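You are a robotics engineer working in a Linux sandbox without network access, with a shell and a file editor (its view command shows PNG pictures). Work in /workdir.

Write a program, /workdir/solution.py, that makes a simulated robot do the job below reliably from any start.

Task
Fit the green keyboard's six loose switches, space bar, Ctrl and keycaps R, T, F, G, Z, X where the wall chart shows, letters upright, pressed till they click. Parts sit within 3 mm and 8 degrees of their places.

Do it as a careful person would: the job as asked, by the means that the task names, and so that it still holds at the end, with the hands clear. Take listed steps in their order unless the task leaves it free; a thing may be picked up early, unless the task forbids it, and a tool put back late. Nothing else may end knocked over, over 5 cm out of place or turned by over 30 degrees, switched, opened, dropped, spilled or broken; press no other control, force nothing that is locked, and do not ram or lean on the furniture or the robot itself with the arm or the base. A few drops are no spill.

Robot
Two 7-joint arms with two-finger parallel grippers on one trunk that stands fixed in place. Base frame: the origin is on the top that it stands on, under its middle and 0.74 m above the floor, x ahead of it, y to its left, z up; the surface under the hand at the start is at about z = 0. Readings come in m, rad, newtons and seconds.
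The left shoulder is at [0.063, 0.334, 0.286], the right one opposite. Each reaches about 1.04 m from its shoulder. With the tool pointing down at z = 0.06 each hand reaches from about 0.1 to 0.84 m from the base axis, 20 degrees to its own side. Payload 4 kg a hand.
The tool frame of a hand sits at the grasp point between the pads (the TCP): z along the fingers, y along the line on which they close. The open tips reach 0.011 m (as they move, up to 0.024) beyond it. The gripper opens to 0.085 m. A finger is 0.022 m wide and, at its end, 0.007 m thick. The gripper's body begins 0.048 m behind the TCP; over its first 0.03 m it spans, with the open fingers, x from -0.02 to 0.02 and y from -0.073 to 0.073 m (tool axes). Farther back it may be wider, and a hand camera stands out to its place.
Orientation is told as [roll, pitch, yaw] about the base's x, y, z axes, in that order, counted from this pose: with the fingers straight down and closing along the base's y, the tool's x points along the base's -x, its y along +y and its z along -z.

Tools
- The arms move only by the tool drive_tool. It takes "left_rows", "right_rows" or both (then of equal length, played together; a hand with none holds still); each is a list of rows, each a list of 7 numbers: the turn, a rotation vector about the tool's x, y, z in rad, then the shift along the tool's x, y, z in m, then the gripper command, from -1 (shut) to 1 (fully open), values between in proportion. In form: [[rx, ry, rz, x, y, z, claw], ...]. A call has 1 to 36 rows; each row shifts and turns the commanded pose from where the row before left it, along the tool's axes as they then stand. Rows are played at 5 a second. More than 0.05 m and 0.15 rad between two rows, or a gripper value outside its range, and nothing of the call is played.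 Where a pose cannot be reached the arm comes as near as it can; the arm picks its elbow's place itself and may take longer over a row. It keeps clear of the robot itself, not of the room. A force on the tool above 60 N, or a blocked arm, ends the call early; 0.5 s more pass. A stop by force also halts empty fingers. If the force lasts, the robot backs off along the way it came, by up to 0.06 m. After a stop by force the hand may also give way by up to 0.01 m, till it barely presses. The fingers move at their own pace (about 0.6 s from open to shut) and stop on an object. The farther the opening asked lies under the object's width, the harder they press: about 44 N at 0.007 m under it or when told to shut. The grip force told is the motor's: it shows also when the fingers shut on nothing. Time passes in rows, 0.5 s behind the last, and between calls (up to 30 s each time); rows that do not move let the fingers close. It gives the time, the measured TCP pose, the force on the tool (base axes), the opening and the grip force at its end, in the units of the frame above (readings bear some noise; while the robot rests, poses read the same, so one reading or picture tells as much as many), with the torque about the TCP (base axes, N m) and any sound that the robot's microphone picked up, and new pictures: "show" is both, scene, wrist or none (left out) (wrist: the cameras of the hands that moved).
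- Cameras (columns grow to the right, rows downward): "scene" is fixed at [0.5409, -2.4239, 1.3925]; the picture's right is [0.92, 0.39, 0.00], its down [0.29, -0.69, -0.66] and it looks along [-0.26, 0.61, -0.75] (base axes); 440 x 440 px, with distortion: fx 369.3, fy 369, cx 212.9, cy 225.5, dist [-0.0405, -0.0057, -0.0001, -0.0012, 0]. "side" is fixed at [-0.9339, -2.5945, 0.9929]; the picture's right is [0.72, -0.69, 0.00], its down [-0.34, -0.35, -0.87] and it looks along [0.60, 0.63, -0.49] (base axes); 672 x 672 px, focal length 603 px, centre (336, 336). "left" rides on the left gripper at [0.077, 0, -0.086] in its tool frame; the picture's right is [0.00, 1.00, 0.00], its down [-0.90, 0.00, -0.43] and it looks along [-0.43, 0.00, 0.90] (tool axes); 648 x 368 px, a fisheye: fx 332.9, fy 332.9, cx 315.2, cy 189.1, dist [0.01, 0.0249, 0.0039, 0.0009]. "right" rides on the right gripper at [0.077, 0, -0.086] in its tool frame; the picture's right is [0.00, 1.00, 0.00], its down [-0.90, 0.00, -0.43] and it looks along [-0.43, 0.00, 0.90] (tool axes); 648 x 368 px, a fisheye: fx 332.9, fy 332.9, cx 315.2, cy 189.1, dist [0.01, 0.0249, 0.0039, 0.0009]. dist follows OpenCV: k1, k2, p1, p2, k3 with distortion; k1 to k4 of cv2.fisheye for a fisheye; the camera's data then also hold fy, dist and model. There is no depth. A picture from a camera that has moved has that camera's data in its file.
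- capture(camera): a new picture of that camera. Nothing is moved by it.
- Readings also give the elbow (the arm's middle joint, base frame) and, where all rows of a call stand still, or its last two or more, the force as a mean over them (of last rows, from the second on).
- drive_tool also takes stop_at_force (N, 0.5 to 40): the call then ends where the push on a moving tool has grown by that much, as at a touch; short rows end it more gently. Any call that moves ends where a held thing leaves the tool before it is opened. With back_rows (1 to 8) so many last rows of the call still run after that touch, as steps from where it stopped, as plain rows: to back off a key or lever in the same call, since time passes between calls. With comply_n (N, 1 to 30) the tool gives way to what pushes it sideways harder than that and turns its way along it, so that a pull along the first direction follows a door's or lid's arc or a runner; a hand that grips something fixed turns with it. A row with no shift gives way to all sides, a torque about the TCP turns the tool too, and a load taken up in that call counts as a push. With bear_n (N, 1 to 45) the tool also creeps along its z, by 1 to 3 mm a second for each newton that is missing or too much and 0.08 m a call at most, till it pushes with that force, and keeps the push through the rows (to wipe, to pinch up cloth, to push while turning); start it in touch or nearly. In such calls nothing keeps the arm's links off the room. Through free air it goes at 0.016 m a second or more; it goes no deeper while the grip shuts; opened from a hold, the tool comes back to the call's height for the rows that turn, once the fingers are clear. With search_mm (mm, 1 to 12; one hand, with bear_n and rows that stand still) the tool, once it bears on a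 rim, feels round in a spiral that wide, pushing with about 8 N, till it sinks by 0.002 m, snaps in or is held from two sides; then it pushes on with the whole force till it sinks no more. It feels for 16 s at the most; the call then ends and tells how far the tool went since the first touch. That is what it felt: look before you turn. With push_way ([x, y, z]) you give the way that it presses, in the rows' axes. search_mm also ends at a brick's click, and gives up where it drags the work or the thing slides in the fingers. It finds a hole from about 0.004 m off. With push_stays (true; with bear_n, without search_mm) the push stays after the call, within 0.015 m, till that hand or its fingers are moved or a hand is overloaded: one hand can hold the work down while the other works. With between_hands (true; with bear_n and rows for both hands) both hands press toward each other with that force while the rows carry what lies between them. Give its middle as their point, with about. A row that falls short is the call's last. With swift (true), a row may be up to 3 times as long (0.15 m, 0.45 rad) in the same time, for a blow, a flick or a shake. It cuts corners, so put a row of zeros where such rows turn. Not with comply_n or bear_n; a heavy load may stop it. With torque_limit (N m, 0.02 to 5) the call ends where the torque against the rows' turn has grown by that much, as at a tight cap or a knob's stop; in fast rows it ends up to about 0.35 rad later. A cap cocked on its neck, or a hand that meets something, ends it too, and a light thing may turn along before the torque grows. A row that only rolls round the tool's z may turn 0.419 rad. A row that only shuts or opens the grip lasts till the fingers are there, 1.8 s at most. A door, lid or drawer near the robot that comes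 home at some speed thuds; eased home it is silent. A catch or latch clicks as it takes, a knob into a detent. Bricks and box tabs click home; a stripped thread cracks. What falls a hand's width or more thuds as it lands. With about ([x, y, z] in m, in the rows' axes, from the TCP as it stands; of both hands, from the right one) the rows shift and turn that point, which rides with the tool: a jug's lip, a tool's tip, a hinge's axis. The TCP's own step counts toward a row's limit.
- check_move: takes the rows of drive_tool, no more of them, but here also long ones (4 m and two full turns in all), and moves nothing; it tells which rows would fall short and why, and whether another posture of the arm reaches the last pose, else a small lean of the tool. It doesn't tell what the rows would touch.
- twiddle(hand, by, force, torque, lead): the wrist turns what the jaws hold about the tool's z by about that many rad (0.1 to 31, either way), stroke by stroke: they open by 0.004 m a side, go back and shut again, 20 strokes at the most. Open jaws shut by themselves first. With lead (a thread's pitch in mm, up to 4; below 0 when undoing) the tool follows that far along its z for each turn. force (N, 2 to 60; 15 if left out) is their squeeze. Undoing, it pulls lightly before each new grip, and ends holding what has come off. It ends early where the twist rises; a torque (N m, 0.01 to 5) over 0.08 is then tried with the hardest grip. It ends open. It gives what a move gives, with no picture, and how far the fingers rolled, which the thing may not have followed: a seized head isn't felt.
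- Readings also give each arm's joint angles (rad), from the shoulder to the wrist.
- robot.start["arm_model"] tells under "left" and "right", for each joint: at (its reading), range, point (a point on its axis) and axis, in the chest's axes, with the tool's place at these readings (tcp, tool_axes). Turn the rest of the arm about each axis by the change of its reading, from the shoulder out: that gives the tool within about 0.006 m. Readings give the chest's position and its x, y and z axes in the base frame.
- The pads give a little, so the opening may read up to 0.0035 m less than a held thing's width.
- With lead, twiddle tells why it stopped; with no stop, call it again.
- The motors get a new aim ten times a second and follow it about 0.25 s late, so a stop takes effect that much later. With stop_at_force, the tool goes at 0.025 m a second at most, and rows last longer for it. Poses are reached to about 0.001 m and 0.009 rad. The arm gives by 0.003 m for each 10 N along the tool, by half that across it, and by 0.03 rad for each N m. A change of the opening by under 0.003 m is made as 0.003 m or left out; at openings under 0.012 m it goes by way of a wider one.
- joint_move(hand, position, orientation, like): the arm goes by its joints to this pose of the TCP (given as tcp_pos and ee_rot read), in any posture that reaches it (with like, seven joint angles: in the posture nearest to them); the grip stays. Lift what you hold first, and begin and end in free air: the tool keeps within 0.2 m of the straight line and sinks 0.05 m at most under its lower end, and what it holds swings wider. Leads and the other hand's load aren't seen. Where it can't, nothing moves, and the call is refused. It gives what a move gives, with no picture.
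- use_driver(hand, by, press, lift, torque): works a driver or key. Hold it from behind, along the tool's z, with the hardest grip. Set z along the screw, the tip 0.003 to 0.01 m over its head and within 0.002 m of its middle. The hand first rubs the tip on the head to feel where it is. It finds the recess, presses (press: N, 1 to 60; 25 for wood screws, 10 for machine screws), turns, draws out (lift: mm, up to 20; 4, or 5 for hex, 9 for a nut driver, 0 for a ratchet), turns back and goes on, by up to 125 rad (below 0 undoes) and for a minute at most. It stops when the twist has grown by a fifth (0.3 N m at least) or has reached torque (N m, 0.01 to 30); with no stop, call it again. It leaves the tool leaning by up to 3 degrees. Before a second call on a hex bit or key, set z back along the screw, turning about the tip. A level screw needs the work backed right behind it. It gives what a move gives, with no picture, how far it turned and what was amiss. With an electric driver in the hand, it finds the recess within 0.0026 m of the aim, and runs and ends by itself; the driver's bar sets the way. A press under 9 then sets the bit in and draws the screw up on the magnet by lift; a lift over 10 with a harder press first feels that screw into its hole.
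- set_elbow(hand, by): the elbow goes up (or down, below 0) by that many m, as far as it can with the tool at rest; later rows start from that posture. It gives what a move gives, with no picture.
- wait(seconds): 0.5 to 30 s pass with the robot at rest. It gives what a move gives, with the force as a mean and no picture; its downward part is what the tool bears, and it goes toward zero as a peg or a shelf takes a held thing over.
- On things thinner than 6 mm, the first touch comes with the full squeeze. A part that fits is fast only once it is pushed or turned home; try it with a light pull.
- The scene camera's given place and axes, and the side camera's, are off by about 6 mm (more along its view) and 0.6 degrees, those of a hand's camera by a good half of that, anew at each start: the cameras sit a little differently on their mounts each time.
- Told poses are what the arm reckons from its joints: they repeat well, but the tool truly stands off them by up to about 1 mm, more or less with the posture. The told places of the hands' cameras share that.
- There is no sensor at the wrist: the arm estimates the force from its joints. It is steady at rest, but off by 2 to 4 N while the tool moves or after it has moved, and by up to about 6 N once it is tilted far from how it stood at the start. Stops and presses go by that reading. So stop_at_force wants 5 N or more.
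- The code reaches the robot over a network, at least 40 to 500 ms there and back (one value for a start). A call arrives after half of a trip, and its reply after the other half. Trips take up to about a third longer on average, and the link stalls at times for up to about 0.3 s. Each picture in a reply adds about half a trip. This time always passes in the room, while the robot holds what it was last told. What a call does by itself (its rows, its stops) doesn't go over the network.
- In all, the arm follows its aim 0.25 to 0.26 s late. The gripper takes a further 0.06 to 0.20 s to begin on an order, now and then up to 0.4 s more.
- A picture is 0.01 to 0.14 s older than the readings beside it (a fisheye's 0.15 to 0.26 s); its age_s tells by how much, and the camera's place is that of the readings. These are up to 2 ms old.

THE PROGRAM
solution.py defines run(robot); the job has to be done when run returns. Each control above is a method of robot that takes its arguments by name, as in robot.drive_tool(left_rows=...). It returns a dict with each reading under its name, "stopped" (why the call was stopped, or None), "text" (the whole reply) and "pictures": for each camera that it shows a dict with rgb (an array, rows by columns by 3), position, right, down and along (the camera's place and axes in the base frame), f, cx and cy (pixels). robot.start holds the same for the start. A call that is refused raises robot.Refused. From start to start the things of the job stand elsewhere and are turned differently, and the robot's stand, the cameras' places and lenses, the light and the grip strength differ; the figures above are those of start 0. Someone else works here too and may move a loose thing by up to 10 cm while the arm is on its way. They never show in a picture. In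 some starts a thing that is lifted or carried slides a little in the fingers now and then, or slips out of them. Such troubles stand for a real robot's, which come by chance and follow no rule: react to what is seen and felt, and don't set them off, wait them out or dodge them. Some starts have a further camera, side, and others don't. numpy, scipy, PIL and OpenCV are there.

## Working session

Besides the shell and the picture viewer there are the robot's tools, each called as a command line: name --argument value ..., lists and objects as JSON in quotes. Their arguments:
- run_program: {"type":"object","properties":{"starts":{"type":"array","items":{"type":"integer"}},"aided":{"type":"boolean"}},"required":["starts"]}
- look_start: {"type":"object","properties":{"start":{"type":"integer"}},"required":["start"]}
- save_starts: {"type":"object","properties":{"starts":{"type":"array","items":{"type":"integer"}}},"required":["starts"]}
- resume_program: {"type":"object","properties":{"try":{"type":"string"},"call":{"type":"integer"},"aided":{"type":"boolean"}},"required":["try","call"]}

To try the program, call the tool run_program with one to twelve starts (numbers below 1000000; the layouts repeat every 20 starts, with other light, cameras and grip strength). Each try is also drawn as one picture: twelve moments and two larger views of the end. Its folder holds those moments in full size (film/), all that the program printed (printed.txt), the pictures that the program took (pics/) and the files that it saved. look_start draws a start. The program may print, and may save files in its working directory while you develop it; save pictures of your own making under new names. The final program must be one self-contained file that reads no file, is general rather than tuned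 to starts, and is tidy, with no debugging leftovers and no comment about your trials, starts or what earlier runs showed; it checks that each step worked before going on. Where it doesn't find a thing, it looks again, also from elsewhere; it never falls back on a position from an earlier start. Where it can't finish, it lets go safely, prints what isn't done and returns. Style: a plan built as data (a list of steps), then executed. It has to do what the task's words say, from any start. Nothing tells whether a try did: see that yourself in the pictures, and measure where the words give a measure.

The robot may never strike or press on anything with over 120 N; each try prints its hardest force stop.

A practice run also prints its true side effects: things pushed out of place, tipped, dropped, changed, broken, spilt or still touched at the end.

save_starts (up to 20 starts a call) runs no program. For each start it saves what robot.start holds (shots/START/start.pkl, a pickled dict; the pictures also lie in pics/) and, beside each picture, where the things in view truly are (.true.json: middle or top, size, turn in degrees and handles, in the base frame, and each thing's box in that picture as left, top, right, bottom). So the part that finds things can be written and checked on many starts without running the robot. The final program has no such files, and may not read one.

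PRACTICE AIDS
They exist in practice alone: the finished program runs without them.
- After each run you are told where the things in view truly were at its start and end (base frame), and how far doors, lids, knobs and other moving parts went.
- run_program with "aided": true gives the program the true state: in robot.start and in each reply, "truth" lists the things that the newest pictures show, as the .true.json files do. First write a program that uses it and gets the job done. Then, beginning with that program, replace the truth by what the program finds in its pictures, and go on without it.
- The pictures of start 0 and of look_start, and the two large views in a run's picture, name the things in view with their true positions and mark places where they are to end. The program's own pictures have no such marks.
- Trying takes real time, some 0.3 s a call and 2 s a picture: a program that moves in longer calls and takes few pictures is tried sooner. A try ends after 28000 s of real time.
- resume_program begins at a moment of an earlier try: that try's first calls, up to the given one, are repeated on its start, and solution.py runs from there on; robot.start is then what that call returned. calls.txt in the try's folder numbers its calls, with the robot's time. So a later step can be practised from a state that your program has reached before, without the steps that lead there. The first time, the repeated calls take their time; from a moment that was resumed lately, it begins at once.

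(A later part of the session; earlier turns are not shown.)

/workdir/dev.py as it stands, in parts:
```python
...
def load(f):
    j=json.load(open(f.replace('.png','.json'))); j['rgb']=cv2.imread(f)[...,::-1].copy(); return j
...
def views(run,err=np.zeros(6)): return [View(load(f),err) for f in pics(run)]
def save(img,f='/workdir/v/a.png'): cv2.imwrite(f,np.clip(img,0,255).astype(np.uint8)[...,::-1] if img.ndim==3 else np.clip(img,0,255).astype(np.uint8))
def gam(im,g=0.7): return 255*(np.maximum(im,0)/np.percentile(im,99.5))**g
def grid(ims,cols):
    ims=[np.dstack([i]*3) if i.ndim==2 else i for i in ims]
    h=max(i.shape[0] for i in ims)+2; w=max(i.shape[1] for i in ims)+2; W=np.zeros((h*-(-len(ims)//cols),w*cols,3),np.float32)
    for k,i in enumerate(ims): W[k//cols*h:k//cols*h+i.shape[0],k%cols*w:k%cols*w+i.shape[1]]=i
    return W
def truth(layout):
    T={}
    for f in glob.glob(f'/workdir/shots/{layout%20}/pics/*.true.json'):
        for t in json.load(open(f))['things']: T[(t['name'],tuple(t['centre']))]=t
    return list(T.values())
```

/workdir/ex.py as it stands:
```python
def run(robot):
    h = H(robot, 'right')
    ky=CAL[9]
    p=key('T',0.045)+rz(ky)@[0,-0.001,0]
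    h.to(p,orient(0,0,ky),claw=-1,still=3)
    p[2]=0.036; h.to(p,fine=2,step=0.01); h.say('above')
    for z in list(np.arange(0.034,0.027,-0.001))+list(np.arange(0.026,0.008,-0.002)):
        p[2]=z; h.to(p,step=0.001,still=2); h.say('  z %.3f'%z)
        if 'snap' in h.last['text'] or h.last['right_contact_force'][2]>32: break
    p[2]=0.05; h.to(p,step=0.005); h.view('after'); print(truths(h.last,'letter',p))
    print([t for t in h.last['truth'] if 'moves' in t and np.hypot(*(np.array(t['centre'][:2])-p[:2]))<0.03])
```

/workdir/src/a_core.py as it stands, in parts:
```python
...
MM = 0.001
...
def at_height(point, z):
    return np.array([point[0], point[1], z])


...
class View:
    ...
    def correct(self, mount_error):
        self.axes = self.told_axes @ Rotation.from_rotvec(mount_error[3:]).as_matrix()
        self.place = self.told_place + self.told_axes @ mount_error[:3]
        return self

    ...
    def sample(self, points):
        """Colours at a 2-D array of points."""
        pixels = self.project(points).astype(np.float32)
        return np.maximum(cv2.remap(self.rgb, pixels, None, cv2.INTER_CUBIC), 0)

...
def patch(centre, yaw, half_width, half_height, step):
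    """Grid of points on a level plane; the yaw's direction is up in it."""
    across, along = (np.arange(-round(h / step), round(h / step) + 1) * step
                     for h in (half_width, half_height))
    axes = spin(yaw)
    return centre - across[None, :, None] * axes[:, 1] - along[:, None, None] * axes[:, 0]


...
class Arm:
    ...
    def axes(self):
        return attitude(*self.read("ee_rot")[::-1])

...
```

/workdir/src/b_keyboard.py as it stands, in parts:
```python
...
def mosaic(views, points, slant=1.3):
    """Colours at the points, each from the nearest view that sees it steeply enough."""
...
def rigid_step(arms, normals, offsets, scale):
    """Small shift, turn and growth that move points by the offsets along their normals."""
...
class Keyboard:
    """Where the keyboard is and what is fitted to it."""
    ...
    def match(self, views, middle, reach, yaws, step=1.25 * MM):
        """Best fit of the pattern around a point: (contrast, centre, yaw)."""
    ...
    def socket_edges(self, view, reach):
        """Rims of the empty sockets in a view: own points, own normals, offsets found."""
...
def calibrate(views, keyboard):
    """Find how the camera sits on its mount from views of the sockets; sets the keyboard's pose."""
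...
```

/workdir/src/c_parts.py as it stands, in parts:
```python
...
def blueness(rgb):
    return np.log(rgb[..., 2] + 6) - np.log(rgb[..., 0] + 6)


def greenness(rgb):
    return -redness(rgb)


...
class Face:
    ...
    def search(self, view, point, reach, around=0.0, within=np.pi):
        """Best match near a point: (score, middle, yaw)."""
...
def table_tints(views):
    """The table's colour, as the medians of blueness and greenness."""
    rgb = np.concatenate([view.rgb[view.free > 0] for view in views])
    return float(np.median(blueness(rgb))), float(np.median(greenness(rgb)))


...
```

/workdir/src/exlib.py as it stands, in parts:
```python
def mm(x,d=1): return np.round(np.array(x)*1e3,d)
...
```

```bash
cd /workdir && cat src/d_chart.py src/ex.py src/exlib.py dev.py; ls; ls runs
```

```text
# ---------------------------------------------------------------- the wall chart

SWATCHES = {"red": (-3.17, 7.5), "brown": (-4.1, 7.5)}      # the legend, in key widths


def read_chart(view, sockets):
    """The colour of switch for each socket that the chart marks, or None if it is not made out."""
    step = 1.5 * MM
    up, left = np.mgrid[0.25:-0.25:-step, 0.45:-0.45:-step]
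    wall = view.place + np.stack([np.full_like(up, 0.45), left, up], -1)
    rgb, seen = cv2.GaussianBlur(view.sample(wall), (0, 0), 0.6), view.shows(wall)
    green = seen & (redness(rgb) < np.median(redness(rgb[seen])) - 0.35)
    for contour in cv2.findContours(np.uint8(green), cv2.RETR_EXTERNAL, cv2.CHAIN_APPROX_NONE)[0]:
        middle, size, angle = cv2.minAreaRect(contour)
        if min(size) > 6 and 5 < max(size) / min(size) < 9:
            marks = chart_marks(rgb * seen[..., None], middle, max(size) / 6, wrap(angle, 90), sockets)
            if marks:
                return marks
    return None


def chart_marks(rgb, space_bar, rough_unit, degrees, sockets):
    """The sockets drawn in a colour of the legend, given the space bar's place in the drawing."""
    def square(place, unit, half):
        spread = np.mgrid[-half:half:11j, -half:half:11j].reshape(2, -1).T
        own = (np.asarray(place)[:2] - KEYS["Space"][:2] / PITCH + spread)[:, ::-1] * -unit
        pixels = np.float32(own @ spin(np.radians(degrees))[:2, :2].T + space_bar)
        return cv2.remap(rgb, pixels[None], None, cv2.INTER_LINEAR)[0]

    def tints(place, unit, half):
        """Redness and blueness over a key, against the paper around it."""
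        key, around = square(place, unit, half), square(place, unit, 1.0)
        paper = np.median(around[np.argsort(around[:, 2])[-40:]], axis=0)
        return np.column_stack([hue(key) - hue(paper) for hue in (redness, blueness)])

    def strengths(unit):
        places = [KEYS[name] / PITCH for name in (*LETTERS, "Ctrl")] + list(SWATCHES.values())
        return [np.linalg.norm(tints(place, unit, 0.45), axis=1).mean() for place in places]

    def colour(place, half):
        """How strong the colour is, and its hue as an angle."""
        values = tints(place, unit, half)
        red, blue = np.median(values[np.argsort(values[:, 0])[-40:]], axis=0)
        return red, np.arctan2(red, -blue)

    unit = max(rough_unit * np.linspace(0.93, 1.07, 29), key=lambda unit: sum(strengths(unit)))
    legend = {name: colour(place, 0.25)[1] for name, place in SWATCHES.items()}
    found = {name: colour(KEYS[name] / PITCH, 0.35) for name in sockets}
    ranked = sorted(found, key=found.get, reverse=True)
    if min(strengths(unit)) < 0.25 or found[ranked[SWITCH_COUNT - 1]][0] < found[ranked[SWITCH_COUNT]][0] + 0.06:
        return None
    return {name: min(legend, key=lambda kind: abs(legend[kind] - found[name][1]))
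            for name in KEYS if name in ranked[:SWITCH_COUNT]}
def run(robot):
    job=Job(robot); job.park_left_hand(); job.read_chart(); job.study_table()
    plan=[(c,k) for k,c in job.chart.items()]+[(k,k) for k in ('Space','Ctrl',*LETTERS)]
    for kind,key in plan:
        note('==',kind,key,job.arm.reply['time'])
        try: job.fit(kind,key)
        except Trouble as e:
            note('TROUBLE',e); print(key,str(e)[:90])
            if job.hold and job.arm.read('grip_force')>8 and job.arm.opening>job.hold.grasp.width-0.002:
                job.arm.play(job.arm.travel(job.hold.grasp.tip+0.0005*UP,job.hold.grasp.turn))
            job.arm.jaws(0.02); job.hold=None
    job.arm.play(job.arm.travel(np.array([0.35,0,0.2]),0))
def mm(x,d=1): return np.round(np.array(x)*1e3,d)
LOG=[]
def note(*a):
    LOG.append(f'#{PICS[0]} '+' '.join(map(str,a))); open('log.txt','w').write('\n'.join(LOG)+'\n')
PICS=[-1]
_look=Arm.look
def _counted(self,rows=()):
    v=_look(self,rows); PICS[0]+=1; return v
Arm.look=_counted
import sys,glob,json,cv2,numpy as np,importlib
np.set_printoptions(precision=2,suppress=True,linewidth=160)
for f in sorted(glob.glob('/workdir/src/[a-h]_*.py')): exec(compile(open(f).read(),f,'exec'))
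exec(open("/workdir/src/exlib.py").read())
def note(*a): print(*a)
def load(f):
    j=json.load(open(f.replace('.png','.json'))); j['rgb']=cv2.imread(f)[...,::-1].copy(); return j
def pics(run): return [f for f in sorted(glob.glob(f'/workdir/runs/{run}/pics/*_right.png')) if '000_' not in f]
def views(run,err=np.zeros(6)): return [View(load(f),err) for f in pics(run)]
def save(img,f='/workdir/v/a.png'): cv2.imwrite(f,np.clip(img,0,255).astype(np.uint8)[...,::-1] if img.ndim==3 else np.clip(img,0,255).astype(np.uint8))
def gam(im,g=0.7): return 255*(np.maximum(im,0)/np.percentile(im,99.5))**g
def grid(ims,cols):
    ims=[np.dstack([i]*3) if i.ndim==2 else i for i in ims]
    h=max(i.shape[0] for i in ims)+2; w=max(i.shape[1] for i in ims)+2; W=np.zeros((h*-(-len(ims)//cols),w*cols,3),np.float32)
    for k,i in enumerate(ims): W[k//cols*h:k//cols*h+i.shape[0],k%cols*w:k%cols*w+i.shape[1]]=i
    return W
def truth(layout):
    T={}
    for f in glob.glob(f'/workdir/shots/{layout%20}/pics/*.true.json'):
        for t in json.load(open(f))['things']: T[(t['name'],tuple(t['centre']))]=t
    return list(T.values())
base.py
cal0.npy
dev.py
ex.py
exlib.py
mk.sh
mos.py
pics
runs
shots
solution.py
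src
start0
t1.py
t2.py
t3.py
t4.py
v
vis.py
002_start0
003_start0
003_start1
003_start2
003_start5
004_start0
005_start0
006_start0
007_start0
008_start0
009_start0
010_start0
011_start0
012_start0
013_start22
013_start23
013_start26
013_start28
013_start33
013_start38
014_start41
014_start44
014_start47
014_start51
014_start55
014_start58
015_start41
015_start47
016_start47
017_start47
018_start47
019_start47
020_start41
020_start44
021_start60
021_start74
022_start60
022_start70
022_start74
```

```bash
cd /workdir && cat > t5.py <<'EOF'
from dev import *
import time
for run in ['021_start60','022_start60','021_start74','022_start74','022_start70','014_start41','014_start44','014_start47','014_start51','014_start55','014_start58']:
    V=views(run)
    kb=Keyboard()
    _,c,y=kb.match(V[1:5],np.array([0.3,0.05,0]),0.25,np.arange(-0.6,0.61,0.06))
    s,c,y=kb.match([V[5]],c,0.05,y+np.arange(-5,6)*0.02)
    kb.centre,kb.yaw=c,y
    vs=V[6:13]
    e=calibrate(vs,kb)
    print(run,round(s,2),mm(e),mm(kb.centre,2),round(kb.yaw,4))
    out=[]
    for v in vs:
        p,n,o=kb.socket_edges(v.correct(e),1.5*MM)
        x,m=rigid_step(p,n,o,0.2*MM)
        out.append(f"{len(p)}:{np.median(np.abs(o))*1e3:.2f}/{np.median(np.abs(m))*1e3:.2f}")
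    print('    ',' '.join(out))
EOF
python t5.py; head -30 runs/022_start74/log.txt
```

```text
021_start60 0.28 [  0.   -1.4  -1.8 -11.7   4.9  -4. ] [274.61  90.85  13.68] 0.0522
     336:0.12/0.11 223:0.11/0.06 191:0.11/0.10 306:0.13/0.12 230:0.11/0.07 217:0.13/0.07 230:0.14/0.11
022_start60 0.29 [  0.3  -1.9  -1.3 -13.7   3.3  -3.4] [274.88  90.75  13.06] 0.0513
     336:0.14/0.12 223:0.28/0.07 191:0.13/0.10 305:0.18/0.11 232:0.13/0.06 217:0.10/0.07 235:0.13/0.10
021_start74 0.31 [-1.  -1.3 -0.2  0.  11.5 -4.6] [275.15  40.66  13.32] 0.0564
     336:0.16/0.15 218:0.17/0.05 191:0.15/0.13 307:0.19/0.12 234:0.15/0.06 212:0.27/0.07 221:0.15/0.10
022_start74 0.3 [ 1.  -1.7  0.9  0.2 -0.4  3. ] [276.06  40.46  12.12] 0.0459
     336:0.15/0.13 217:0.24/0.07 189:0.17/0.11 303:0.22/0.16 234:0.14/0.06 212:0.14/0.06 219:0.17/0.09
022_start70 0.29 [-0.3 -0.6  0.6 -1.7 -2.5 -4.9] [225.51 138.39  13.91] 0.0531
     336:0.21/0.12 224:0.27/0.09 191:0.16/0.12 303:0.11/0.10 228:0.13/0.10 214:0.18/0.08 227:0.19/0.11
014_start41 0.31 [-1.1  0.5  2.7  6.1 -8.5  0.6] [274.95  41.31  13.  ] 0.0485
     336:0.12/0.09 225:0.12/0.07 193:0.14/0.08 307:0.11/0.10 228:0.07/0.06 210:0.07/0.08 222:0.10/0.09
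014_start44 0.22 [-3.2  1.9 -3.6  1.8  3.9  2.3] [274.27  39.74  13.87] 0.0545
     336:0.17/0.10 222:0.27/0.07 194:0.13/0.11 305:0.10/0.10 231:0.15/0.09 217:0.13/0.08 233:0.13/0.09
014_start47 0.3 [  0.1  -2.4   5.5  -8.5 -13.1   3.8] [226.08  90.59  13.76] 0.0464
     336:0.15/0.13 222:0.19/0.09 190:0.18/0.10 296:0.17/0.13 224:0.10/0.09 205:0.10/0.09 223:0.11/0.11
014_start51 0.23 [-1.  -1.3  7.5 -1.8  0.3 -3.6] [223.67 141.23  14.34] 0.0523
     336:0.13/0.12 217:0.12/0.05 187:0.14/0.09 294:0.16/0.09 229:0.20/0.07 215:0.10/0.06 227:0.13/0.08
014_start55 0.35 [ 2.5 -1.7  1.3 -1.1 -2.9  3.9] [276.03  40.24  13.36] 0.0524
     336:0.16/0.10 219:0.65/0.06 192:0.19/0.08 308:0.19/0.09 233:0.18/0.07 211:0.13/0.06 216:0.14/0.10
014_start58 0.31 [ 2.7 -3.2  3.1 -3.6 -0.1 -6.6] [275.35 189.24  12.99] 0.0505
     336:0.12/0.11 209:0.22/0.06 189:0.09/0.09 289:0.11/0.10 234:0.09/0.06 214:0.14/0.06 220:0.21/0.10
#5 kb 0.2950084 [276.9  38.6  13.9] 0.03999999999999938
#12 loose X F T R Z G Space Ctrl red red red brown red brown
#12 == red 0 38.7
#13  seen red ('red', 0.93)
#14  pick red seen-shift [-0.9  0.3 -0.1] turn [0. 0. 0.] clear [1.3]
#14   in [ 0.6 -0.   0.9] 1.2
#14   shut [0.7 0.3 0.1] 12.8 18.4
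#15   kb 0.36 [0.  0.3]
#15   hold [ 4.3 -0.3 -3. ] [ 2.5  0.3 -3. ] 1.0 -0.006
#15   not sunk 0.9 2.3 1.8|-0.1 0.7 1.8|0.2 0.3 1.8|0.1 0.2 1.8|-0.1 -0.0 1.8|-0.2 -0.0 1.8|0.0 0.1 1.8|0.2 -0.6 1.8|0.0 0.1 1.8|0.8 0.3 1.8|0.3 -0.0 1.8|0.1 -0.7 1.7|-0.1 -0.7 1.7|-0.2 0.5 1.9|-0.4 -0.1 1.8|-0.4 -0.1 1.8|0.5 -0.2 1.6|-0.4 -0.4 1.8|-0.6 0.7 1.7|0.5 -0.1 1.6
#16   kb 0.36 [-0.1 -0. ]
#16   hold [ 2.5  0.3 -3. ] [ 2.5  0.3 -3. ] 1.0 -0.001
#16   sunk 16 1.0 2.5 1.7|-0.0 0.1 1.6|-0.1 -0.0 1.6|-0.0 0.2 1.6|0.3 -0.2 1.6|0.2 -0.2 1.6|-0.7 -0.1 1.6|0.1 -0.2 1.6|0.5 0.3 1.7|-0.0 0.1 1.7|-0.6 -0.3 1.6|0.2 -0.4 1.6|-0.5 0.6 1.7|-0.3 0.7 1.7|-0.0 -0.2 1.6|0.0 -0.1 1.6|-1.0 0.6 0.0
#17   kb 0.29 [-0.   0.6]
#17   on key ('red', 0.89, [-0.4, 0.1], np.float64(-0.2))
#17   press heard: clickheard: snap [(7.8, 9.9), (6.9, 14.9)]
#17 == red - 166.2
#18  seen red ('red', 0.88)
#19  pick red seen-shift [-0.8 -0.  -0.2] turn [0. 0. 0.] clear [3.3]
#19   in [-0.   0.1  0.2] 1.1
#19   shut [-0.7  0.8 -3. ] 8.8 4.9
#19 TROUBLE the jaws did not close on the part
#19 == red = 189.5
#20  seen red ('red', 0.86)
#21  pick red seen-shift [-0.5 -0.1 -0.4] turn [-0.  0.  0.] clear [4.2]
#21   in [0.4 0.1 0.5] 1.3
#21   shut [0.4 0.3 0. ] 12.8 20.0
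#22   kb 0.36 [ 0.  -0.2]
#22   hold [-0.4 -0.3 -2.9] [-0.4  0.3 -2.9] 1.0 -0.003
#22   not sunk 0.9 2.1 1.6|0.4 1.1 1.6|0.1 0.2 1.2|-0.2 0.1 1.2|-0.1 0.2 1.2|-0.1 0.2 1.2|-0.1 0.3 1.2|0.0 0.3 1.3|0.1 -0.0 1.3|-0.0 -0.0 1.3|0.1 -0.0 1.3|0.2 -0.0 1.3|-0.0 0.1 1.2|-0.1 -0.0 1.3|-0.0 0.1 1.2|-0.0 0.1 1.2|-0.0 0.2 1.2|0.2 0.2 1.2|0.1 0.2 1.2|0.2 -0.0 1.2
```

```bash
cd /workdir && grep -l search_mm runs/*/calls.txt; cat > t6.py <<'EOF'
from dev import *
for L in (0,1,7,14):
    T=truth(L)
    if L==0: print([ (t['name'],t['size']) for t in T if 'tray' in t['name'] or 'key' in t['name'] or 'switch' in t['name']][:30])
    trays=[t for t in T if 'tray' in t['name']]
    for tr in trays:
        c=np.array(tr['centre']); y=np.radians(tr.get('yaw_deg',tr.get('turn',0)) if not isinstance(tr.get('turn'),list) else 0)
        print(L,tr)
    break
EOF
python t6.py; sed -n '/== R/,/== T/p' runs/022_start60/log.txt runs/022_start70/log.txt runs/022_start74/log.txt
```

```text
[('red key switch', [0.016, 0.016, 0.011]), ('red key switch', [0.016, 0.016, 0.011]), ('red key switch', [0.016, 0.016, 0.011]), ('red key switch', [0.016, 0.016, 0.011]), ('brown key switch', [0.016, 0.016, 0.011]), ('brown key switch', [0.016, 0.016, 0.011]), ('letter keycap', [0.016, 0.016, 0.01]), ('letter keycap', [0.016, 0.016, 0.01]), ('letter keycap', [0.016, 0.016, 0.01]), ('letter keycap', [0.016, 0.016, 0.01]), ('letter keycap', [0.016, 0.016, 0.01]), ('letter keycap', [0.016, 0.016, 0.01]), ('control keycap', [0.022, 0.017, 0.01])]
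#43 == R R 758.3
#44  seen R ('R', 0.92)
#45 TROUBLE the R is not felt where it was seen
#45 == T T 770.0
#40 == R R 497.2
#41  seen R ('R', 0.94)
#42  pick R seen-shift [ 0.5 -0.2 -0.4] turn [-90.   0.   0.] clear [-0.1  1.2]
#42   in [-0.   0.4 -0.6] 3.1
#42   in2 [ 0.7  0.2 -2. ] 3.0 17.2
#42 TROUBLE something is in the fingers' way
#42 == T T 535.8
#45 == R R 712.3
#46  seen R ('R', 0.92)
#47  pick R seen-shift [ 0.2  0.  -0.3] turn [-90.   0.   0.] clear [0.3 1.6]
#47   in [ 0.2  0.2 -0.6] 6.2
#47   in2 [ 0.2 -0.   0.2] 1.4 17.2
#47   shut [ 0.3  0.1 -0.1] 16.0 20.7
#48   kb 0.19 [ 0.5 -0. ]
#48   hold [ 4.7 -0.1 -4.1] [ 9.   0.2 -4.1] 0.48 0.04
#48 TROUBLE the R is not seen in the jaws
#48 == T T 751.1
```

```bash
cd /workdir && python - <<'EOF'
from dev import *
import json,glob
for L in (0,1,7,14):
    T=truth(L)
    names={}
    for t in T: names.setdefault(t['name'],[]).append(t)
    if L==0:
        print(list(names)); print(names['letter keycap'][0])
    ks=names['letter keycap']
    c=np.array([t['centre'] for t in ks]); 
    print(L, [(mm(np.array(t['centre'])-c.mean(0),0)[:2].tolist(), [v for k,v in t.items() if 'deg' in k or 'turn' in k or 'yaw' in k]) for t in sorted(ks,key=lambda t:(round(t['centre'][0]-c[:,0].mean(),2)>0,t['centre'][1]))])
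    for n in names:
        if 'tray' in n or 'dish' in n or 'bin' in n: print('   ',n,[(mm(np.array(t['centre'])-c.mean(0),0).tolist(),t['size'],[v for k,v in t.items() if 'deg' in k or 'turn' in k or 'yaw' in k]) for t in names[n]])
V=views('022_start60',np.load('runs/022_start60/cal.npy') if glob.glob('runs/022_start60/cal.npy') else np.zeros(6))
v=V[44]
c=at_height(v.place+0.0*v.axes[:,2],0.0136)
save(gam(v.sample(patch(c+[0.015,-0.03,0],0,0.075,0.055,0.00018))))
EOF
```

```text
['red key switch', 'brown key switch', 'letter keycap', 'space bar', 'control keycap', 'kettle lid', 'kettle']
{'name': 'letter keycap', 'centre': [0.384, 0.22, 0.009], 'size': [0.016, 0.016, 0.01], 'yaw': -73.0, 'tilt': 0, 'foot_top_z': [0.004, 0.014], 'box': [166, 2, 188, 23]}
0 [([-20.0, -32.0], [-78.0]), ([-19.0, 1.0], [-99.0]), ([-15.0, 37.0], [-73.0]), ([14.0, -37.0], [-84.0]), ([18.0, -1.0], [-77.0]), ([20.0, 34.0], [-93.0])]
1 [([-16.0, -35.0], [-70.0]), ([-18.0, -2.0], [-91.0]), ([-19.0, 34.0], [-65.0]), ([19.0, -35.0], [-76.0]), ([19.0, 1.0], [-70.0]), ([15.0, 36.0], [-85.0])]
7 [([-18.0, -33.0], [-74.0]), ([-18.0, -1.0], [-95.0]), ([-17.0, 35.0], [-69.0]), ([17.0, -36.0], [-80.0]), ([19.0, 0.0], [-74.0]), ([18.0, 35.0], [-89.0])]
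14 [([-18.0, -32.0], [-75.0]), ([-18.0, -1.0], [-96.0]), ([-16.0, 36.0], [-70.0]), ([17.0, -37.0], [-81.0]), ([19.0, -1.0], [-75.0]), ([19.0, 34.0], [-90.0])]Traceback (most recent call last):
  File "<stdin>", line 14, in <module>
  File "/workdir/dev.py", line 9, in views
    def views(run,err=np.zeros(6)): return [View(load(f),err) for f in pics(run)]
                                            ~~~~^^^^^^^^^^^^^
  File "/workdir/src/a_core.py", line 78, in __init__
    self.correct(mount_error)
    ~~~~~~~~~~~~^^^^^^^^^^^^^
  File "/workdir/src/a_core.py", line 81, in correct
    self.axes = self.told_axes @ Rotation.from_rotvec(mount_error[3:]).as_matrix()
                                 ~~~~~~~~~~~~~~~~~~~~^^^^^^^^^^^^^^^^^
  File "scipy/spatial/transform/_rotation.pyx", line 1280, in scipy.spatial.transform._rotation.Rotation.from_rotvec
ValueError: Expected `rot_vec` to have shape (3,) or (N, 3), got (7,)
```

View /workdir/v/a.png

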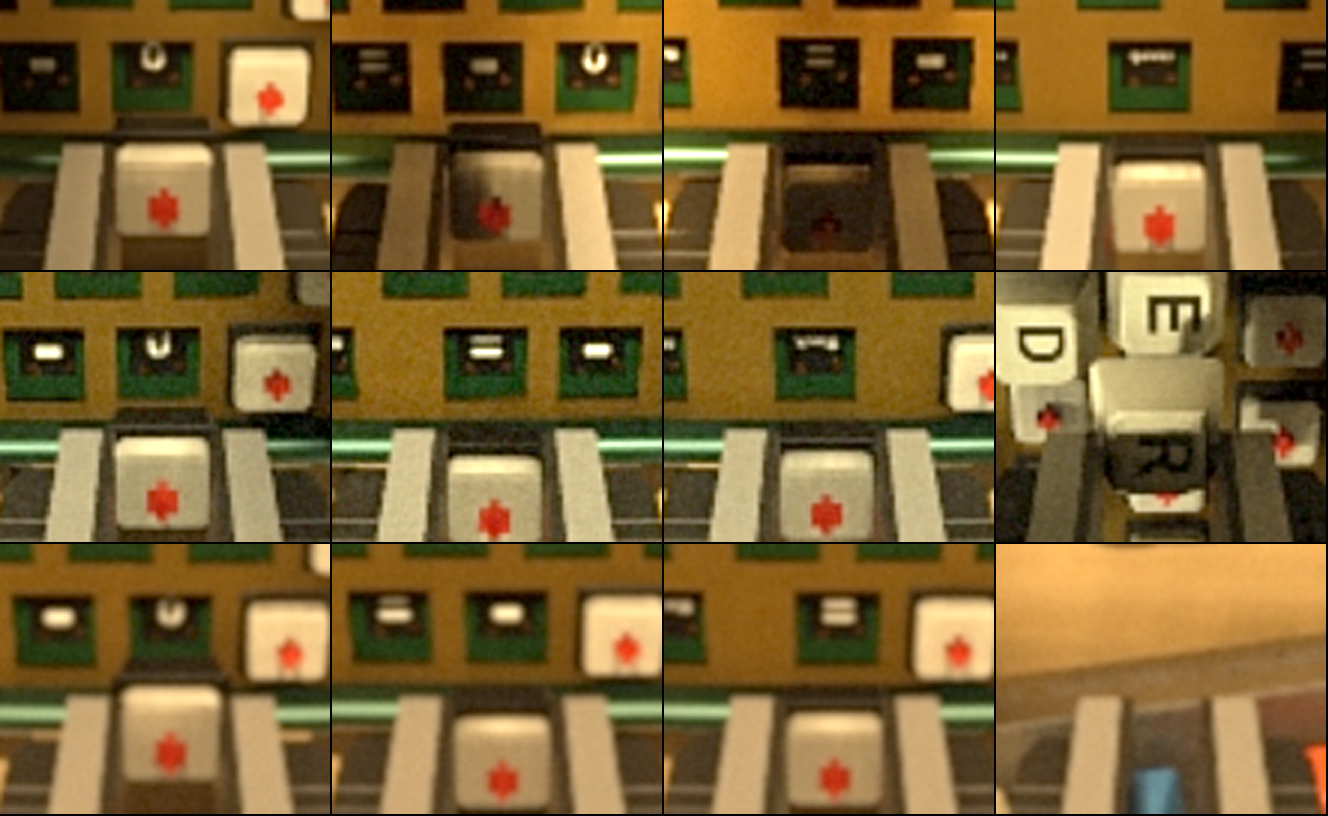

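```bash
cd /workdir && cat >> dev.py <<'EOF'
def cal(run):
    V=views(run); kb=Keyboard()
    _,c,y=kb.match(V[1:5],np.array([0.3,0.05,0]),0.25,np.arange(-0.6,0.61,0.06))
    s,kb.centre,kb.yaw=kb.match([V[5]],c,0.05,y+np.arange(-5,6)*0.02)
    f=f'/workdir/runs/{run}/cal.npy'
    x=np.load(f); kb.centre,kb.yaw=x[6:9],x[9]
    return [v.correct(x[:6]) for v in V],kb
EOF
python - <<'EOF'
from dev import *
V,kb=cal('022_start60')
ims=[]
for i in (44,45):
  v=V[i]
  ims.append(gam(v.sample(patch(np.array([0.399,0.185,0.0136]),0,0.068,0.05,0.0002))))
save(grid(ims,2))
EOF
```

```text
(no output)
```

View /workdir/v/a.png

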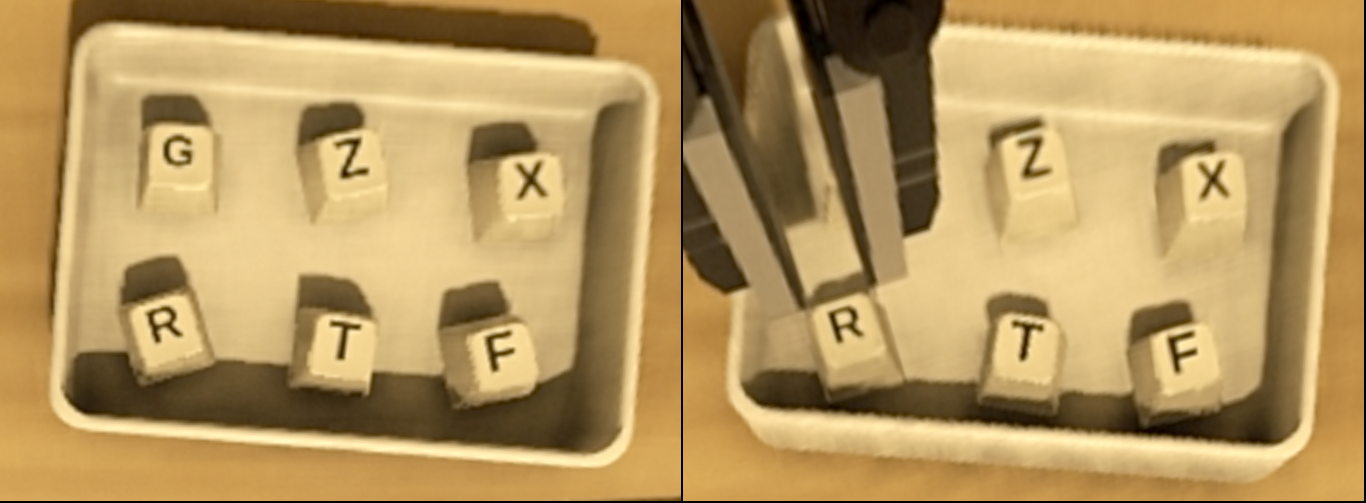

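```bash
cd /workdir && sed -n 20,50p runs/022_start74/calls.txt | cut -c1-150; grep -c . runs/022_start74/calls.txt; grep -rl "search_mm" --include=*.py --include=*.txt . | head; ls runs/022_start74 | head; grep -n "sunk" runs/022_start70/log.txt | cut -c1-260
```

```text
20 62.9 s drive_tool
21 63.9 s drive_tool
22 64.8 s drive_tool
23 65.8 s drive_tool
24 66.7 s drive_tool
25 67.7 s drive_tool
26 69.2 s drive_tool
27 70.2 s drive_tool
28 71.2 s drive_tool
29 72.1 s drive_tool
30 73.1 s drive_tool
31 74.0 s drive_tool
32 75.0 s drive_tool
33 76.5 s drive_tool
34 77.7 s drive_tool
35 80.0 s drive_tool
36 81.2 s drive_tool
37 83.0 s drive_tool
38 84.7 s drive_tool
39 86.5 s drive_tool
40 88.2 s drive_tool
41 90.0 s drive_tool
42 91.8 s drive_tool
43 93.5 s drive_tool
44 95.3 s drive_tool
45 97.0 s drive_tool
46 98.8 s drive_tool
47 100.5 s drive_tool
48 102.3 s drive_tool
49 104.1 s drive_tool
50 105.8 s drive_tool
658
./runs/011_start0/solution.py
cal.npy
calls.txt
film
film.png
log.txt
pics
printed.txt
solution.py
10:#15   sunk 12 2.2 1.8 0.8|-0.4 -0.5 1.2|0.1 0.6 1.0|0.0 0.2 1.0|-0.1 -0.5 0.9|-0.1 -0.6 0.9|0.7 0.1 0.9|0.6 0.2 0.9|0.1 -0.2 0.9|-0.2 0.1 0.9|-0.4 -0.2 0.9|0.4 -0.4 0.9|-1.1 -0.5 -1.4
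21:#19   sunk 4 1.9 1.7 -0.2|0.5 -0.2 -0.1|0.4 -0.2 -0.1|-0.8 -0.0 -0.3|0.4 0.0 -2.5
32:#23   sunk 1 1.7 1.7 -0.3|-0.0 -0.1 -3.3
55:#31   sunk 1 1.1 1.0 0.2|-0.2 0.2 -1.3
```

```bash
cd /workdir && grep -n -B25 -A12 search_mm runs/011_start0/solution.py | cut -c1-220 | tail -60; cut -c1-260 runs/011_start0/printed.txt | tail -30
```

```text
126-    return [(t['name'][:6],t['centre'],t.get('yaw'),t.get('tilt'),t.get('foot_top_z'),t.get('now')) for t in r.get('truth',[]) if word in t['name'] and np.hypot(*(np.array(t['centre'][:2])-near[:2]))<0.03]
127-def run(robot):
128-    L = Hand(robot, 'left'); h = H(robot, 'right')
129-    L.go([0.33, 0.45, 0.33], orient())
130-    ky=CAL[9]
131-    c=np.array([0.3795,0.1843,0.014]); yaw=np.radians(-9); top=0.0127
132-    h.to([0.4,0.15,0.1],orient(0,0,yaw),claw=claw(0.0205)); h.to([c[0],c[1],0.03])
133-    h.to([c[0],c[1],top-0.003],fine=2,step=0.01); h.say('at'); h.go(claw=claw(0.0172),still=0); h.go(claw=claw(0.014),still=2); h.say('  shut')
134-    h.to([c[0],c[1],0.06],step=0.01)
135-    p=key('T',0.045); h.to(p,orient(0,0,ky)); h.view('above')
136-    p[2]=0.038; h.to(p,fine=3,step=0.01); h.say(' above %s'%np.round(p*1e3,1))
137-    for z in np.arange(0.033,0.018,-0.001):
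138-        p[2]=z; h.to(p,step=0.001,still=2); h.say('  z %g'%z)
139-        if 'snap' in h.last['text'] or h.last['right_contact_force'][2]>14: break
140-    h.view('down'); h.go(claw=claw(0.020),still=3); h.say('  open')
141-    p[2]=0.05; h.to(p,step=0.005); h.view('after'); print(truths(h.last,'letter',p))
142-    c=np.array([0.391,0.0351,0.0145]); yaw=np.radians(-6)
143-    h.to([c[0],c[1],0.05],orient(0,0,yaw),claw=claw(0.019))
144-    h.to([c[0],c[1],0.0115],fine=2,step=0.01); h.go(claw=claw(0.009),still=4); h.say('  shut')
145-    h.to([c[0],c[1],0.04],step=0.01)
146-    p=key('Back',0.04); h.to(p,orient(0,0,ky)); h.view('above')
147-    p[2]=0.024; h.to(p,fine=2,step=0.01)
148-    for dx,dy in [(0,0),(0.5,0.5),(-1,0.8),(0.5,-1),(-1.5,-1),(0,0)]:
149-        q=p+[dx*1e-3,dy*1e-3,0]; h.to(q,still=0); q[2]=0.022; h.to(q,step=0.001,still=1)
150-        t=h.last['time']
151:        r=h.last=robot.drive_tool(right_rows=[[0]*6+[h.claw]]*3,bear_n=8,search_mm=2)
152-        print(dx,dy,np.round((h.tip()-p)*1e3+[0,0,24],1),round(r['time']-t,1),r['right_opening'],r['right_contact_force'],[l[:260] for l in r['text'].split('\n') if not l.startswith(('left','right_','chest','time','r
153-        h.p=np.array(r['right_tcp_pos']); h.corr=np.zeros(3); h.go(h.p+[0,0,0.005],still=1); h.view('x')
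154-        h.p=np.array(h.last['right_tcp_pos'])
at [378.7 184.8   9.1] F [1.7, -1.3, 0.2] w 0.0209 0.0 []
  shut [378.7 184.8   9.3] F [1.6, -1.2, 0.4] w 0.0161 17.0 []
 above [291.4 129.7  38. ] [291.1 129.7  38.2] F [0.7, -1.1, -0.8] w 0.0161 16.4 []
  z 0.033 [291.3 130.5  33.2] F [0.4, -2.0, 0.7] w 0.0161 17.1 []
  z 0.032 [291.4 130.3  32.1] F [1.3, -2.8, 1.1] w 0.0161 16.4 []
  z 0.031 [291.7 129.4  31.1] F [-0.4, -0.7, 1.3] w 0.0161 16.9 []
  z 0.03 [291.4 129.4  30.2] F [0.0, -0.9, 1.2] w 0.0161 16.6 []
  z 0.029 [291.5 129.5  29.4] F [0.3, -1.6, 1.0] w 0.0161 17.1 []
  z 0.028 [291.6 129.4  28.2] F [0.6, -2.4, 1.8] w 0.0161 16.5 []
  z 0.027 [291.4 129.6  27.4] F [1.0, -1.7, 1.5] w 0.0161 16.6 []
  z 0.026 [291.5 129.6  26.5] F [0.3, -1.2, 2.1] w 0.0161 16.8 []
  z 0.025 [291.5 129.7  26.4] F [0.3, -1.3, 3.6] w 0.0161 16.3 []
  z 0.024 [291.5 129.8  26.4] F [-0.1, -1.8, 5.3] w 0.0161 17.1 []
  z 0.023 [291.5 130.   26.3] F [-0.3, -2.5, 7.4] w 0.0161 17.1 []
  z 0.022 [291.7 130.2  26.3] F [-0.6, -3.0, 9.5] w 0.0161 16.7 []
  z 0.021 [291.7 130.3  26.2] F [-0.9, -3.7, 11.3] w 0.0161 17.5 []
  z 0.02 [291.7 130.4  26.2] F [-1.0, -4.6, 13.2] w 0.0161 16.6 []
  z 0.019 [291.7 130.5  26.1] F [-1.5, -5.1, 15.0] w 0.0161 16.7 []
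  open [291.4 130.2  26.4] F [0.1, -1.0, 0.9] w 0.0205 0.0 []
[('letter', [0.293, 0.129, 0.029], -88.0, 0, [0.024, 0.034], None)]
  shut [390.9  35.2  11.7] F [0.5, -0.1, 0.7] w 0.0132 21.2 []
0 0 [-0.6  0.7 16.9] 17.1 0.0128 [5.8, -1.3, 10.0] ['the right tool went since the first touch: [-0.0014, 0.0007, -0.0048]']
0.5 0.5 [-2.4 -1.  16.8] 17.1 0.0128 [2.3, 4.2, 6.9] ['the right tool went since the first touch: [-0.0026, -0.0013, -0.0047]']
-1 0.8 [-3.3 -1.5 17. ] 16.9 0.0128 [-0.5, 1.0, 5.6] ['the right tool went since the first touch: [-0.0026, -0.0008, -0.0048]']
0.5 -1 [ 0.1 -2.1 21.2] 16.9 0.0128 [-0.4, -8.0, 10.4] ['the right tool went since the first touch: [-0.0002, 0.0009, -0.0006]']
-1.5 -1 [-4.9 -3.8 16.5] 17.2 0.0128 [2.5, 2.9, 8.8] ['the right tool went since the first touch: [-0.0039, -0.0026, -0.0048]']
0 0 [ 1.5  0.3 21.3] 17.2 0.0128 [-2.3, -3.8, 6.8] ['the right tool went since the first touch: [0.0012, 0.0021, -0.0002]']
```

```bash
cd /workdir && for r in 022_start60 022_start70 022_start74; do grep -E "==|on key" runs/$r/log.txt | awk '/==/{k=$4} /on key/{$1="";$2="";$3=""; printf "%s:%s; ", k,$0}' | sed "s/np.float64//g; s/'[a-zA-Z]*', //g"; echo; done; sed -n '/== Ctrl/,/== R/p' runs/022_start60/log.txt runs/022_start70/log.txt runs/022_start74/log.txt | cut -c1-150
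python - <<'EOF'
from dev import *
ims=[]
for run in ['013_start22','013_start23','013_start26','013_start28','013_start33','014_start51']:
    V=views(run)[1:5]
    rgb,seen=mosaic(V,patch(np.array([0.33,-0.05,0.0]),0,0.55,0.3,0.0018),1.6)
    ims.append(gam(rgb))
save(grid(ims,2))
EOF
```

```text
Space:   (0.86, [-0.2, 0.3], (0.0)); Ctrl:   (0.87, [-0.5, 0.1], (-0.8)); T:   (0.96, [-0.5, 0.3], (0.1)); F:   (0.95, [0.1, 0.1], (0.8)); G:   (0.9, [0.0, -0.6], (1.6)); Z:   (0.94, [0.1, -0.3], (-1.9)); X:   (0.94, [-0.0, 0.4], (1.3)); 
0:   (0.92, [-0.4, -0.2], (-0.0)); -:   (0.89, [-0.4, -0.1], (0.5)); =:   (0.9, [-0.5, 0.1], (0.0)); O:   (0.9, [-0.6, 0.0], (-0.2)); Space:   (0.94, [-0.4, -0.2], (-0.1)); Ctrl:   (0.92, [-0.3, 0.3], (0.6)); T:   (0.97, [-0.1, 0.1], (0.2)); F:   (0.96, [-0.0, 0.2], (1.7)); G:   (0.93, [0.0, -0.1], (-0.2)); Z:   (0.96, [0.2, 0.2], (-0.7)); X:   (0.97, [0.1, 0.3], (-0.1)); 
0:   (0.89, [-0.4, 0.1], (-0.2)); =:   (0.88, [-0.5, 0.1], (0.9)); O:   (0.89, [-0.5, -0.2], (0.2)); Space:   (0.83, [-0.6, 0.1], (-0.3)); Ctrl:   (0.84, [-0.4, 0.3], (-5.0)); T:   (0.97, [-0.4, 0.4], (-0.3)); F:   (0.95, [-0.3, 0.7], (-0.6)); G:   (0.89, [0.1, -0.0], (-1.6)); Z:   (0.96, [0.2, 0.5], (-0.7)); X:   (0.94, [-0.2, -0.0], (-0.3)); 
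#39 == Ctrl Ctrl 693.3
#40  seen Ctrl ('Ctrl', 0.86)
#41  pick Ctrl seen-shift [ 0.3 -0.  -0.2] turn [-180.    0.    0.] clear [4.3]
#41   in [ 0.1 -0.1  0.6] 2.6
#41   shut [ 0.1 -0.1  0.6] 20.8 17.7
#42   kb 0.21 [-0.9 -0.4]
#42   hold [-0.1  0.1 -6.6] [ 0.4  0.2 -6.6] 0.69 0.021
#42   set [0.2 0.9 0.1] 1.7
#42 off aim [-1.7 -2.5  0.8] time: 741.9
left_tcp_pos: [0.2003, 0.6002, 0.3538]
left_ee_rot: [0.002, -0.002, -0.087]
left_contact_force: [-0.7, -2.5, -0.9]
left_mean force: [-0.8, -2.44, -0.92]
left_ft_torque: [0.43, -0.21, 0.05]
left_opening: 0.0
left_grip_force: 24.1
left_joint angles: [0.518, -0.309, 1.276, 1.754, 0.295, 1.4
#43   kb 0.27 [0.1 1.5]
#43   on key ('Ctrl', 0.87, [-0.5, 0.1], np.float64(-0.8))
#43   press heard: snap [(17.5, 6.9), (17.3, 12.0), (17.2, 15.2), (16.2, 16.7)]
#43 == R R 758.3
#36 == Ctrl Ctrl 426.2
#37  seen Ctrl ('Ctrl', 0.91)
#38  pick Ctrl seen-shift [ 0.8 -0.  -0.2] turn [180.   0.   0.] clear [4.3]
#38   in [ 0.5 -0.1 -0.1] -3.9
#38   shut [ 0.5 -0.1 -0.1] 20.7 17.6
#39   kb 0.22 [ 0.8 -0.3]
#39   hold [-0.5  0.1 -5.9] [-0.2 -0.1 -5.9] 0.8 0.032
#39   set [-0.1  0.7 -0.3] -2.4
#40   kb 0.28 [-0.4  0.1]
#40   on key ('Ctrl', 0.92, [-0.3, 0.3], np.float64(0.6))
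#40   press heard: snap [(16.1, 3.4), (16.0, 6.8), (15.9, 9.7), (15.8, 12.3), (14.9, 14.3)]
#40 == R R 497.2
#41 == Ctrl Ctrl 653.9
#42  seen Ctrl ('Ctrl', 0.81)
#43  pick Ctrl seen-shift [-0.4 -0.6 -0.1] turn [180.   0.   0.] clear [4.3]
#43   in [0.6 0.  0.5] 0.6
#43   shut [0.6 0.1 0.5] 20.8 19.9
#44   kb 0.2 [-0.9 -0. ]
#44   hold [-0.6 -0.2 -6.5] [ 0.3  0.2 -6.5] 0.62 0.014
#44   set [-0.3  0.7 -0.5] 2.3
#45   kb 0.27 [-0.9  1.5]
#45   on key ('Ctrl', 0.84, [-0.4, 0.3], np.float64(-5.0))
#45   press heard: snap [(18.1, 8.5), (17.9, 13.5), (16.9, 16.1)]
#45 == R R 712.3
```

View /workdir/v/a.png

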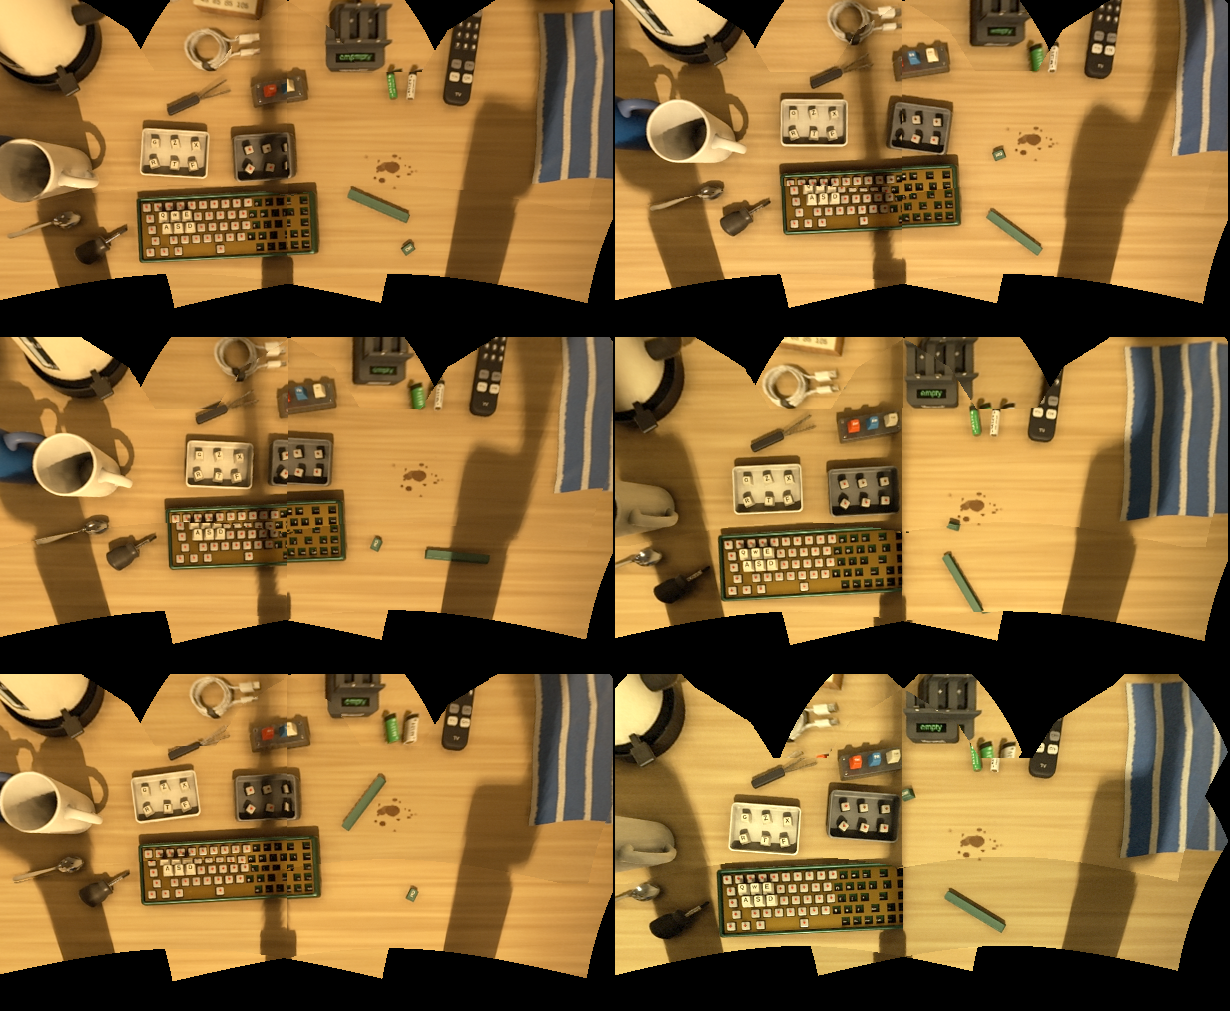

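```bash
cd /workdir
python - <<'EOF'
from dev import *
ims=[]
for run in ['013_start22','013_start28','013_start38','014_start51','014_start44','022_start74']:
    V=views(run)[1:5]
    t=table_tints(V)
    pts=patch(np.array([0.35,-0.22,0.0]),0,0.3,0.2,0.002)
    rgb,seen=mosaic(V[:2],pts,1.3)
    rgb=cv2.GaussianBlur(rgb,(0,0),1)
    b=blueness(rgb)-t[0]; g=greenness(rgb)-t[1]
    ims+= [gam(rgb), np.dstack([128+300*g,128+0*b,128+300*b])*seen[...,None], 255.*np.dstack([(b>0.2)&seen,(np.abs(g)>0.25)&seen,~seen])]
save(grid(ims,3)[:, :, :])
EOF
```

```text
(no output)
```

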